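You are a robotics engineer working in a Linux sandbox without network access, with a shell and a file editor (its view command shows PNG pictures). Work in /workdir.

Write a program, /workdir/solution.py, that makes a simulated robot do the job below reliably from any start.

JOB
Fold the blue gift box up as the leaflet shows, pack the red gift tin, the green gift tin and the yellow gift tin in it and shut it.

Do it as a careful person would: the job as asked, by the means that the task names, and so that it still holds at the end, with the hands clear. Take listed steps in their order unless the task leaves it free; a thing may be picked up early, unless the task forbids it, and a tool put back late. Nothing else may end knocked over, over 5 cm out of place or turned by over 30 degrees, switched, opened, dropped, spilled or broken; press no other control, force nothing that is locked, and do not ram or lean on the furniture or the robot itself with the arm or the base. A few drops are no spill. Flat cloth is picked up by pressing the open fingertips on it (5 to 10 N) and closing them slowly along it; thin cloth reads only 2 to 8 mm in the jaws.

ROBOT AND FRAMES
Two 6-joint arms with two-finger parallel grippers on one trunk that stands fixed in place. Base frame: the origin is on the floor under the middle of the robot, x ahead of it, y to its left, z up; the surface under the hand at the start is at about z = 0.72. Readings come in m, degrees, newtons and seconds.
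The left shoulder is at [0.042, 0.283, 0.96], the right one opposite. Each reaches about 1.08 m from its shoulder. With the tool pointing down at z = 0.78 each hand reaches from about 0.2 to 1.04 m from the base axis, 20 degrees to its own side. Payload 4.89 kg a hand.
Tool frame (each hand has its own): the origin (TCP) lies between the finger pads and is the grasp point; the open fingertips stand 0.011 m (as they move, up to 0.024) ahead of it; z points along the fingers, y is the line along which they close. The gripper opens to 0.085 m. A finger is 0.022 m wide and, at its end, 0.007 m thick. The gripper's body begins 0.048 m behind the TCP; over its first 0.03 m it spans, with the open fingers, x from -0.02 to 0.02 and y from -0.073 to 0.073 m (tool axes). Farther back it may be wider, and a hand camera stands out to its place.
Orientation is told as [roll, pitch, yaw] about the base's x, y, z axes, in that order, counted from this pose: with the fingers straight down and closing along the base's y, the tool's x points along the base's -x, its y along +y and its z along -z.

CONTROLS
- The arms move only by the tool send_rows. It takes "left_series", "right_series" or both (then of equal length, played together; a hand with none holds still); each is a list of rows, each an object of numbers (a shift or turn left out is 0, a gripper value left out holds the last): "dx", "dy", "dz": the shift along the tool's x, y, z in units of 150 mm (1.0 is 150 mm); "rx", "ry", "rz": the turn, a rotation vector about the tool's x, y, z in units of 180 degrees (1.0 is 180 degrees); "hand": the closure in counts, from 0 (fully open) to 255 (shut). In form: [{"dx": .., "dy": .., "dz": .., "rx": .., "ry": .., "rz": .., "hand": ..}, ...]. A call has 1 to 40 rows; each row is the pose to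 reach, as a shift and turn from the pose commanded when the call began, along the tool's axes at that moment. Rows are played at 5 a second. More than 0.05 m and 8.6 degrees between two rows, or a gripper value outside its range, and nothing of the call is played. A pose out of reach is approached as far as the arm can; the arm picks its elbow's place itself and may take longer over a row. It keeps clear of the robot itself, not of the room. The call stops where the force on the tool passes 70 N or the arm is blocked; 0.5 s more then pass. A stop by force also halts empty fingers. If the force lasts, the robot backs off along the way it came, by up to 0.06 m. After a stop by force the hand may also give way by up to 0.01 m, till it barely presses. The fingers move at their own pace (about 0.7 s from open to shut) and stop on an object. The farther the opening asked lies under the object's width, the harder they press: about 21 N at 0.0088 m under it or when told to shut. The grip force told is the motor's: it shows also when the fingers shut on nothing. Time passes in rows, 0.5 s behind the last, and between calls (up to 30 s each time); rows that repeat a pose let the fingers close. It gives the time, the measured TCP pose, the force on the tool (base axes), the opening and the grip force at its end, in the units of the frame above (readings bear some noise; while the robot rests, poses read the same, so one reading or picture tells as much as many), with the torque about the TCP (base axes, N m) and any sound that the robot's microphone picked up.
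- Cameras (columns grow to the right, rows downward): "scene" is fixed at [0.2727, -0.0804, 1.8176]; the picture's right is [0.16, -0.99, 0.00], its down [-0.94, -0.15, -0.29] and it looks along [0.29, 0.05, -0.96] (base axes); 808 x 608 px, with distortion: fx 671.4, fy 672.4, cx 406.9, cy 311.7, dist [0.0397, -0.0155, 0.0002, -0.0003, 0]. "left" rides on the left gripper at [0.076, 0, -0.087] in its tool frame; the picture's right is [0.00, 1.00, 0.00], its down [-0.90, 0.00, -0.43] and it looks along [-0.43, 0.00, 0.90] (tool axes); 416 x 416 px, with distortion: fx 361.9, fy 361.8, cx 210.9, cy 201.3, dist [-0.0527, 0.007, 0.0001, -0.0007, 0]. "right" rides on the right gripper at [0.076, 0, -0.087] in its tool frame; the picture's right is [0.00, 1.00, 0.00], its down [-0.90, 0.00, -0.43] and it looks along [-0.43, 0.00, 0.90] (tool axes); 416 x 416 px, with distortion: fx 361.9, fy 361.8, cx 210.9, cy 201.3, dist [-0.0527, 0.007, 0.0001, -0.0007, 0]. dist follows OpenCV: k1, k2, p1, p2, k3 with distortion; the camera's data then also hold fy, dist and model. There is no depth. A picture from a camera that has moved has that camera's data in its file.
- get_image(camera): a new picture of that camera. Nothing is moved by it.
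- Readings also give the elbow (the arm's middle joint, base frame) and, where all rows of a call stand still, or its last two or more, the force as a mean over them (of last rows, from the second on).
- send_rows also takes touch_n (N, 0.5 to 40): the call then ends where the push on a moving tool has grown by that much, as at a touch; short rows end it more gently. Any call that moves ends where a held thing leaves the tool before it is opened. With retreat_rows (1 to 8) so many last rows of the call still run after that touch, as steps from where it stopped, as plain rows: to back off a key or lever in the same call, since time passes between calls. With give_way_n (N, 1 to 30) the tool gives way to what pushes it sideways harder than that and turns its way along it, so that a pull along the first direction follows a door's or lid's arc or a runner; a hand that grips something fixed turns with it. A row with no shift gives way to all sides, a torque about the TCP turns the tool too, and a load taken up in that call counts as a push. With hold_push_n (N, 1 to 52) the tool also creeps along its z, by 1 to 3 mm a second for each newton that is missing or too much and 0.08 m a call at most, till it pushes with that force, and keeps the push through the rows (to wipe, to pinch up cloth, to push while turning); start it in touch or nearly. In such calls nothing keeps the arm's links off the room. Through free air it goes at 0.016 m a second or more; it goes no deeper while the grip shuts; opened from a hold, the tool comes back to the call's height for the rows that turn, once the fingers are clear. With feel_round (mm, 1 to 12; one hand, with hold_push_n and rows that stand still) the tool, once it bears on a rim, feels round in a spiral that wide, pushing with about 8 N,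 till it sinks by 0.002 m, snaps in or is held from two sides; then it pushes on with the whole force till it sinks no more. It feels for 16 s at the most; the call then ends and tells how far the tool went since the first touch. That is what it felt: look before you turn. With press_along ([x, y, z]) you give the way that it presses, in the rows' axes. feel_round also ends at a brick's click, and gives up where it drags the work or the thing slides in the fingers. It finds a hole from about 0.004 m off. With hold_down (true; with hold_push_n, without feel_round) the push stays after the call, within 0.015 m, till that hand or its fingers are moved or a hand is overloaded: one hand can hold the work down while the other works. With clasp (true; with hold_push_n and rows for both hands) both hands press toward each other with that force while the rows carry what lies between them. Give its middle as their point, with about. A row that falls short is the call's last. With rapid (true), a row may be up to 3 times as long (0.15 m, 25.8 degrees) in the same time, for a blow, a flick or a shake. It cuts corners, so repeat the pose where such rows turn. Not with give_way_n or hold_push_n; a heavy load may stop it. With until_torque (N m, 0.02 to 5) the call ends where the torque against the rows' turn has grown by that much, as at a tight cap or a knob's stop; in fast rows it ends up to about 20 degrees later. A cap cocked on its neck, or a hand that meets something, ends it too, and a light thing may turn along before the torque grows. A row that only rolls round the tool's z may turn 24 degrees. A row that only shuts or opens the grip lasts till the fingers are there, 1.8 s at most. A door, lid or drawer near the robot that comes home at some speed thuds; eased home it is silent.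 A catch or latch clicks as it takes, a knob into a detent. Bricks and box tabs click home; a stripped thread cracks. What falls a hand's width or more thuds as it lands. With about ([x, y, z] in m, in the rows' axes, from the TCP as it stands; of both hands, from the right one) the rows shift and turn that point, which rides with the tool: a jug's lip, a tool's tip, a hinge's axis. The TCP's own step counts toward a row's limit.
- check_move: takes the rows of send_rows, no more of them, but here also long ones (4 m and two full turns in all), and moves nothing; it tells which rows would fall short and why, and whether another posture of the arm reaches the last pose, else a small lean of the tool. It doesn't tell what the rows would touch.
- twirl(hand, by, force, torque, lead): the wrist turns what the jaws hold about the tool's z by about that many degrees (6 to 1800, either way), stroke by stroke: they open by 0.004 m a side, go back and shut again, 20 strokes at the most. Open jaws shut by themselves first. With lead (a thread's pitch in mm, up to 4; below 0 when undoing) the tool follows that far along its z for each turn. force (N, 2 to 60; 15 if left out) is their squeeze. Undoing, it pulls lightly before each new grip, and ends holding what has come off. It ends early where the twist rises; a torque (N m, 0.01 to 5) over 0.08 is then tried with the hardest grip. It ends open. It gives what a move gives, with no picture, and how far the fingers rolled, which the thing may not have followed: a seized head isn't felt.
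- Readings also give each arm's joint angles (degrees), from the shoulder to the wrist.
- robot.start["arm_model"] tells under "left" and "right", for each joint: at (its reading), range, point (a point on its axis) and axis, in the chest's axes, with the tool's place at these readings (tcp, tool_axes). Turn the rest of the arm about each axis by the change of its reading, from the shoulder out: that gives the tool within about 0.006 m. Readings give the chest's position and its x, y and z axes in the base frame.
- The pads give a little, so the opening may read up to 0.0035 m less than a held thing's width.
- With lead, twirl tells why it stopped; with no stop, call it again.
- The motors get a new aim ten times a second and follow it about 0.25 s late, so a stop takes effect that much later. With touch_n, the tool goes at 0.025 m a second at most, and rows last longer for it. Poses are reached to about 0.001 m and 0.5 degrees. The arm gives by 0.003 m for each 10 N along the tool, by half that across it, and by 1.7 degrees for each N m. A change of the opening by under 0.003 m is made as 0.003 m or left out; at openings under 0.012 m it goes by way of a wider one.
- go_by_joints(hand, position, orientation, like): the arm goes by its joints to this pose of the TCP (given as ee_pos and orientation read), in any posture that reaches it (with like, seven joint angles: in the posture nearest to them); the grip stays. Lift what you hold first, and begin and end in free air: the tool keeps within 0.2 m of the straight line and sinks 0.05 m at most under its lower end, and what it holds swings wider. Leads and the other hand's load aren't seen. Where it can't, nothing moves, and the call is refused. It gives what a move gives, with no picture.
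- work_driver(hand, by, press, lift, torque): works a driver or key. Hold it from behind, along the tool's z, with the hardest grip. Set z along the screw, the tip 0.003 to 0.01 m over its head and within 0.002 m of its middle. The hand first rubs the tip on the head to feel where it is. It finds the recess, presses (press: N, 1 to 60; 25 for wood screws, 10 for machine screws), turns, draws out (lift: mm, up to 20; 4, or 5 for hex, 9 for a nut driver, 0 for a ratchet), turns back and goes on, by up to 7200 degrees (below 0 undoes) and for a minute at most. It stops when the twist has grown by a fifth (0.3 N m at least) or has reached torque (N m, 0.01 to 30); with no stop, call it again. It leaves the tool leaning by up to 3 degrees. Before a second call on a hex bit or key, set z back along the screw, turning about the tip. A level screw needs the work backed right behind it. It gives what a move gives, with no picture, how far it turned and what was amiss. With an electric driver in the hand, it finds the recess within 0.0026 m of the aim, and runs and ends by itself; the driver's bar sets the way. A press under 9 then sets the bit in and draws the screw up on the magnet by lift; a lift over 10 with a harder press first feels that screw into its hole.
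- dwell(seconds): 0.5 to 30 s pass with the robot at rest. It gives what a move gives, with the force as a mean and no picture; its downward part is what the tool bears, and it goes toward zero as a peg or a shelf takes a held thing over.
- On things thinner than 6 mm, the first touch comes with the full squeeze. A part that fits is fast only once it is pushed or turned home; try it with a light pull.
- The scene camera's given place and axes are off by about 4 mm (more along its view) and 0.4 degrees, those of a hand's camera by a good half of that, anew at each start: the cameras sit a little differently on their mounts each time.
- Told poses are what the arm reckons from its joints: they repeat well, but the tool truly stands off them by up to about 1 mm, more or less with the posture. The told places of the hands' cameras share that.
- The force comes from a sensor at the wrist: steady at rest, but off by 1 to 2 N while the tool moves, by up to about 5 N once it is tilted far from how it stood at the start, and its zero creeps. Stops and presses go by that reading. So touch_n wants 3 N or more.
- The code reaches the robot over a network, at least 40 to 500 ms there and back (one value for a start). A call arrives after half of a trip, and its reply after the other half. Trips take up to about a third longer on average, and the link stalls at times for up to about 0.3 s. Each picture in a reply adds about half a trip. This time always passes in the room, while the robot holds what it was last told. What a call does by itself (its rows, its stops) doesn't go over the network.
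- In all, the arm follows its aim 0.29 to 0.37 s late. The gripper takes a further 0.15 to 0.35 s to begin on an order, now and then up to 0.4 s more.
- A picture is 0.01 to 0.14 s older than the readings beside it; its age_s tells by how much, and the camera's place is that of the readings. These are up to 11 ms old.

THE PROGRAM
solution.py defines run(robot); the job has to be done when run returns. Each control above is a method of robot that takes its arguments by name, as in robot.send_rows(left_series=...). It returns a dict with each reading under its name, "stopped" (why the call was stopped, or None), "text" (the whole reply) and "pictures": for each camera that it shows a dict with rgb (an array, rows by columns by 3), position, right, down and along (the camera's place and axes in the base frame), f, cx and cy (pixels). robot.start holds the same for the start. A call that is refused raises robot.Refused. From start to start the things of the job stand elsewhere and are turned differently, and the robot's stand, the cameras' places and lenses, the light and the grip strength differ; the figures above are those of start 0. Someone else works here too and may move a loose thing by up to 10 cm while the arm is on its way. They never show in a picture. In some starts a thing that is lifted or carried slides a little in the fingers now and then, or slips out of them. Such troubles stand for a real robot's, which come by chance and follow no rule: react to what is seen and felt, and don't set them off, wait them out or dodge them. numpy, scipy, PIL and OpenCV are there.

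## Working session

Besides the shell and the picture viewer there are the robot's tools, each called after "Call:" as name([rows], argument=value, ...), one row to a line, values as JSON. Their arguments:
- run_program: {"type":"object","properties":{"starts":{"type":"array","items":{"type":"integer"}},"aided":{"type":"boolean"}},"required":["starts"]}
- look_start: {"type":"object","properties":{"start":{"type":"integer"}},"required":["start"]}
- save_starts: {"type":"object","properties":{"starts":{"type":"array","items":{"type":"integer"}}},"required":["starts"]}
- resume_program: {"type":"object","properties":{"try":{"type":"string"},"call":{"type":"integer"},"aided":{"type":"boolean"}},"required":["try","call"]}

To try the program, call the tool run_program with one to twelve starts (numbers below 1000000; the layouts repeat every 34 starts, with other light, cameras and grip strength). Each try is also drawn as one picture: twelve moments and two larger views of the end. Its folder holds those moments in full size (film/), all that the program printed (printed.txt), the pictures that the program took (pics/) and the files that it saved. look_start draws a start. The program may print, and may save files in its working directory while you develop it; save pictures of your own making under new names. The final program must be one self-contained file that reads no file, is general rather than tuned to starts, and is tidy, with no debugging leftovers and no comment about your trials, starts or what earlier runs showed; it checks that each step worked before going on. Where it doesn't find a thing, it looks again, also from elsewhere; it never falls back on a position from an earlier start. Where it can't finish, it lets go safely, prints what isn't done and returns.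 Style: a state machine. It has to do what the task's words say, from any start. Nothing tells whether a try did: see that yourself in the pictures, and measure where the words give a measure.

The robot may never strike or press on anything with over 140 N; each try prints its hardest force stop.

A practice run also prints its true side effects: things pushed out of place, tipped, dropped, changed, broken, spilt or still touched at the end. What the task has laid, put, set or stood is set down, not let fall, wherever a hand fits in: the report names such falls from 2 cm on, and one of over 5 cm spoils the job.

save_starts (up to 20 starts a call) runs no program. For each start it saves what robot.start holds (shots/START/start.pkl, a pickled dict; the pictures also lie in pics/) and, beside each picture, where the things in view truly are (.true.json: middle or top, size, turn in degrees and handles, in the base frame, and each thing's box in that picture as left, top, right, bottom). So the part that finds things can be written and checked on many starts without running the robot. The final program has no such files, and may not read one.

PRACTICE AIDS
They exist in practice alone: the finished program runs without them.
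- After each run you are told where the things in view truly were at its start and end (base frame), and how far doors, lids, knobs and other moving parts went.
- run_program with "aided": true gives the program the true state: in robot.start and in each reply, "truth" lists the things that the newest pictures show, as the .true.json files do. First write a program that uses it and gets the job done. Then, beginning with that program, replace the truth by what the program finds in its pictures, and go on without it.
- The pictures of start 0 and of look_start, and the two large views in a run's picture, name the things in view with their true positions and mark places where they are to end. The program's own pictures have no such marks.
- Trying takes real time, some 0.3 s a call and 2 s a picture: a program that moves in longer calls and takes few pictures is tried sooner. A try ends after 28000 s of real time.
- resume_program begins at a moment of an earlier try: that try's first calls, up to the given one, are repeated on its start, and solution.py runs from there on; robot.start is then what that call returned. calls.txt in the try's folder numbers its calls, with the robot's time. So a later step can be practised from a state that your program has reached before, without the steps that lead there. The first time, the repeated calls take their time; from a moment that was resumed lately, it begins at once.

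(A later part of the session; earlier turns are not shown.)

```bash
cd /workdir/dev; sed -n 99,186p sim.py | cut -c1-260
```

```text
        s.cmd = {}; s.q = {}; s.grip = dict(left=0.0, right=0.0); s.gnow = dict(left=0.0, right=0.0); s.adr = {h: m.joint(h + "_x").qposadr[0] for h in HANDS}
        for h, y in (("left", 0.3), ("right", -0.3)):
            s.cmd[h] = (np.array([0.62, y, 1.0]), DOWN.copy()); s.q[h] = ik(h, *s.cmd[h], AM[h]["at"])[0]; s.aim(h, *s.cmd[h]); a = s.adr[h]; d.qpos[a:a + 7] = m.qpos_spring[a:a + 7]
        s.gname = [m.geom(i).name for i in range(m.ngeom)]
        s.G = {h: [i for i, n in enumerate(s.gname) if n.startswith(h + ":")] for h in HANDS}
        s.card = [s.gname.index(n) for n in ["base"] + s.names]; s.table = s.gname.index("table")
        s.shots = []; s.clear(); s.sound = []; s.watch = None; s.advance(0.3); s.start = s.reply()
    def clear(s): s.touch = collections.defaultdict(float); s.near = {}; s.qr = {h: np.array([[999.] * 6, [-999.] * 6]) for h in HANDS}
    def aim(s, h, p, R):
        a = s.adr[h]; s.m.qpos_spring[a:a + 3] = p; mujoco.mju_mat2Quat(s.m.qpos_spring[a + 3:a + 7], np.ascontiguousarray(R).ravel())
    def angles(s): return dict(zip(s.names, np.degrees(s.d.qpos[s.qa])))
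    def advance(s, T):
        m, d = s.m, s.d
        for _ in range(max(1, round(T / 0.005))):
            th = d.qpos[s.qa]; el = 0.19 * s.keep + (1 - s.keep) * np.maximum(np.abs(th), 0.19)
            s.rest = np.clip(s.rest, th - el, th + el); x = np.abs(th - s.rest) + 1e-6; k = s.My * 0.75 * np.minimum(x / 0.19, 1 + 0.1 * (x - 0.19)) / x; rest = s.rest.copy()
            for j, n in ((10, "l"), (11, "r")):
                if not s.lock[n] and abs(th[j] - 1.571) < 0.12 and th[j + 2] + th[j + 4] > 3.08 and th[j + 2] > 1.36: s.lock[n] = True; s.sound.append("click")
                if s.lock[n]: k[[j, j + 2, j + 4]] = 2.0; rest[[j, j + 2, j + 4]] = np.pi / 2
            m.jnt_stiffness[s.jid] = k; m.qpos_spring[s.qa] = rest
            for i, h in enumerate(HANDS):
                s.gnow[h] += np.clip(s.grip[h] - s.gnow[h], -1.8, 1.8); w = 0.0853 * (1 - s.gnow[h] / 255) - (0.009 if s.gnow[h] > 254 else 0)
                d.ctrl[2 * i:2 * i + 2] = 0.6992 - np.arcsin((w / 2 - 0.0426 + 0.037) / 0.0575)
            mujoco.mj_step(m, d, 5)
    def pose(s, h): a = s.adr[h]; return s.d.qpos[a:a + 3].copy(), Rot.from_quat(np.roll(s.d.qpos[a + 3:a + 7], -1)).as_matrix()
    def force(s, h): a = s.adr[h]; return (s.d.qpos[a:a + 3] - s.m.qpos_spring[a:a + 3]) * [5500, 5500, 2500]
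    def width(s, h): return max(0, 2 * (0.0575 * np.sin(0.6992 - s.d.joint(h + "_ap").qpos[0]) - 0.037 + 0.0426))
    def monitor(s):
        m, d = s.m, s.d; f = np.zeros(6)
        for h in HANDS:
            s.q[h], e = ik(h, *s.pose(h), s.q[h]); s.qr[h] = np.array([np.minimum(s.qr[h][0], s.q[h]), np.maximum(s.qr[h][1], s.q[h])])
            if e > 1e-3 or (s.q[h] < AM[h]["rng"][:, 0]).any() or (s.q[h] > AM[h]["rng"][:, 1]).any(): s.near[h + " OUT OF REACH"] = -1
            for n, a, b, r in capsules(h, s.q[h]):
                i = m.body(f"{h}_{n}").mocapid[0]; d.mocap_pos[i] = (a + b) / 2; mujoco.mju_quatZ2Vec(d.mocap_quat[i], b - a)
        now = collections.defaultdict(float)
        for i in range(d.ncon):
            a, b = sorted((s.gname[d.contact[i].geom1], s.gname[d.contact[i].geom2]), key=lambda n: ":" not in n)
            if ":" in a: mujoco.mj_contactForce(m, d, i, f); now[a[0] + a[a.index(":"):].replace("padp", "pad").replace("padn", "pad").replace("backp", "back").replace("backn", "back") + ">" + b] += f[0]
        for k, v in now.items(): s.touch[k] = max(s.touch[k], v)
        X = d.geom_xpos; rb = m.geom_rbound
        def pairs(A, B, key, lim):
            A = np.array(A); B = np.array(B); D = np.linalg.norm(X[A][:, None] - X[B][None], axis=2) - rb[A][:, None] - rb[B][None]
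            for i, j in zip(*np.where(D < lim)):
                x = mujoco.mj_geomDistance(m, d, A[i], B[j], lim, None)
                if x < lim and x < s.near.get(key, (9,))[0]: s.near[key] = (x, s.gname[A[i]], s.gname[B[j]], round(d.time, 1))
        pairs(s.G["left"], s.G["right"], "arms", 0.04)
        big = [i for h in HANDS for i in s.G[h] if not any(k in s.gname[i] for k in ("pad", "back", "elbowp", "elbown"))]
        pairs(big, [s.table], "table", 0.02); pairs([i for i in big if m.geom_group[i] == 1], s.card, "arm-card", 0.02)
        pairs([i for i in big if "upper" not in s.gname[i]], [s.gname.index("bar"), s.gname.index("leaflet")], "room", 0.04)
        if s.watch: s.watch(s)
    def truth(s):
        b = s.d.body("base"); R = b.xmat.reshape(3, 3)
        T = [dict(name="blue gift box", centre=list(b.xpos.round(4)), yaw=round(float(np.degrees(np.arctan2(R[1, 0], R[0, 0]))), 1), tilt=round(float(np.degrees(np.arccos(min(1, R[2, 2])))), 1))]
        for n, a in s.angles().items(): T.append(dict(name="blue gift box " + (LONG[n] if n in LONG else dict(l="left ", r="right ")[n[0]] + LONG[n[1:]]), now=round(float(a), 1)))
        for n in s.tins:
            b = s.d.body(n); R = b.xmat.reshape(3, 3); T.append(dict(name=n + " gift tin", centre=list(b.xpos), yaw=np.degrees(np.arctan2(R[1, 0], R[0, 0])), tilt=np.degrees(np.arccos(min(1, R[2, 2])))))
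        return T
    def reply(s, stopped=None):
        r = dict(stopped=stopped, time=s.d.time, truth=s.truth(), pictures={}, text="sound: " + " ".join(s.sound) if s.sound else "", arm_model=ARM); s.sound = []
        for h in HANDS:
            p, R = s.pose(h); r[h + "_ee_pos"] = list(p); r[h + "_orientation"] = list(Rot.from_matrix(R @ DOWN).as_euler("xyz", degrees=True))
            r[h + "_force"] = list(s.force(h)); r[h + "_width"] = s.width(h); r[h + "_joint angles"] = list(np.insert(s.q[h], 2, 0)); r[h + "_grip_force"] = 0; r[h + "_torque"] = [0, 0, 0]
        return r
    def send_rows(s, left_series=None, right_series=None, touch_n=None, **kw):
        ser = {h: x for h, x in zip(HANDS, (left_series, right_series)) if x}; base = {h: s.cmd[h] for h in ser}; F0 = {h: s.force(h) for h in ser}; stop = None
        n = len(next(iter(ser.values()))); assert n <= 40
        for i in range(n):
            seg = {}
            for h, rows in ser.items():
                r = rows[i]; p = base[h][0] + base[h][1] @ np.array([r.get(k, 0) for k in ("dx", "dy", "dz")]) * 0.15
                R = base[h][1] @ Rot.from_rotvec(np.array([r.get(k, 0) for k in ("rx", "ry", "rz")]) * np.pi).as_matrix()
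                rv = Rot.from_matrix(s.cmd[h][1].T @ R).as_rotvec(); an = np.linalg.norm(rv)
                if np.linalg.norm(p - s.cmd[h][0]) > 0.05001 or np.degrees(an) > 8.601: raise Refused("row too long")
                seg[h] = (s.cmd[h][0], p - s.cmd[h][0], s.cmd[h][1], rv / max(an, 1e-12), an)
                if "hand" in r: s.grip[h] = r["hand"]
            K = 20 if not touch_n else int(max(20, max(np.linalg.norm(g[1]) for g in seg.values()) / 0.025 / 0.01))
            for k in range(1, K + 1):
                for h, (p, dp, R, ax, an) in seg.items(): s.cmd[h] = (p + dp * k / K, R @ rodr(ax, an * k / K)); s.aim(h, *s.cmd[h])
                s.advance(0.01)
                for h in ser:
                    if np.linalg.norm(s.force(h)) > 70: stop = f"{h}: the force on the tool passed its limit"
                    elif touch_n and k > 2 and np.linalg.norm(s.force(h) - F0[h]) > touch_n + 5: stop = f"{h}: the force on the tool changed by as much as was asked"
                if stop: break
            s.monitor()
            if stop:
                for h in ser: s.cmd[h] = s.pose(h); s.aim(h, *s.cmd[h])
                break
```

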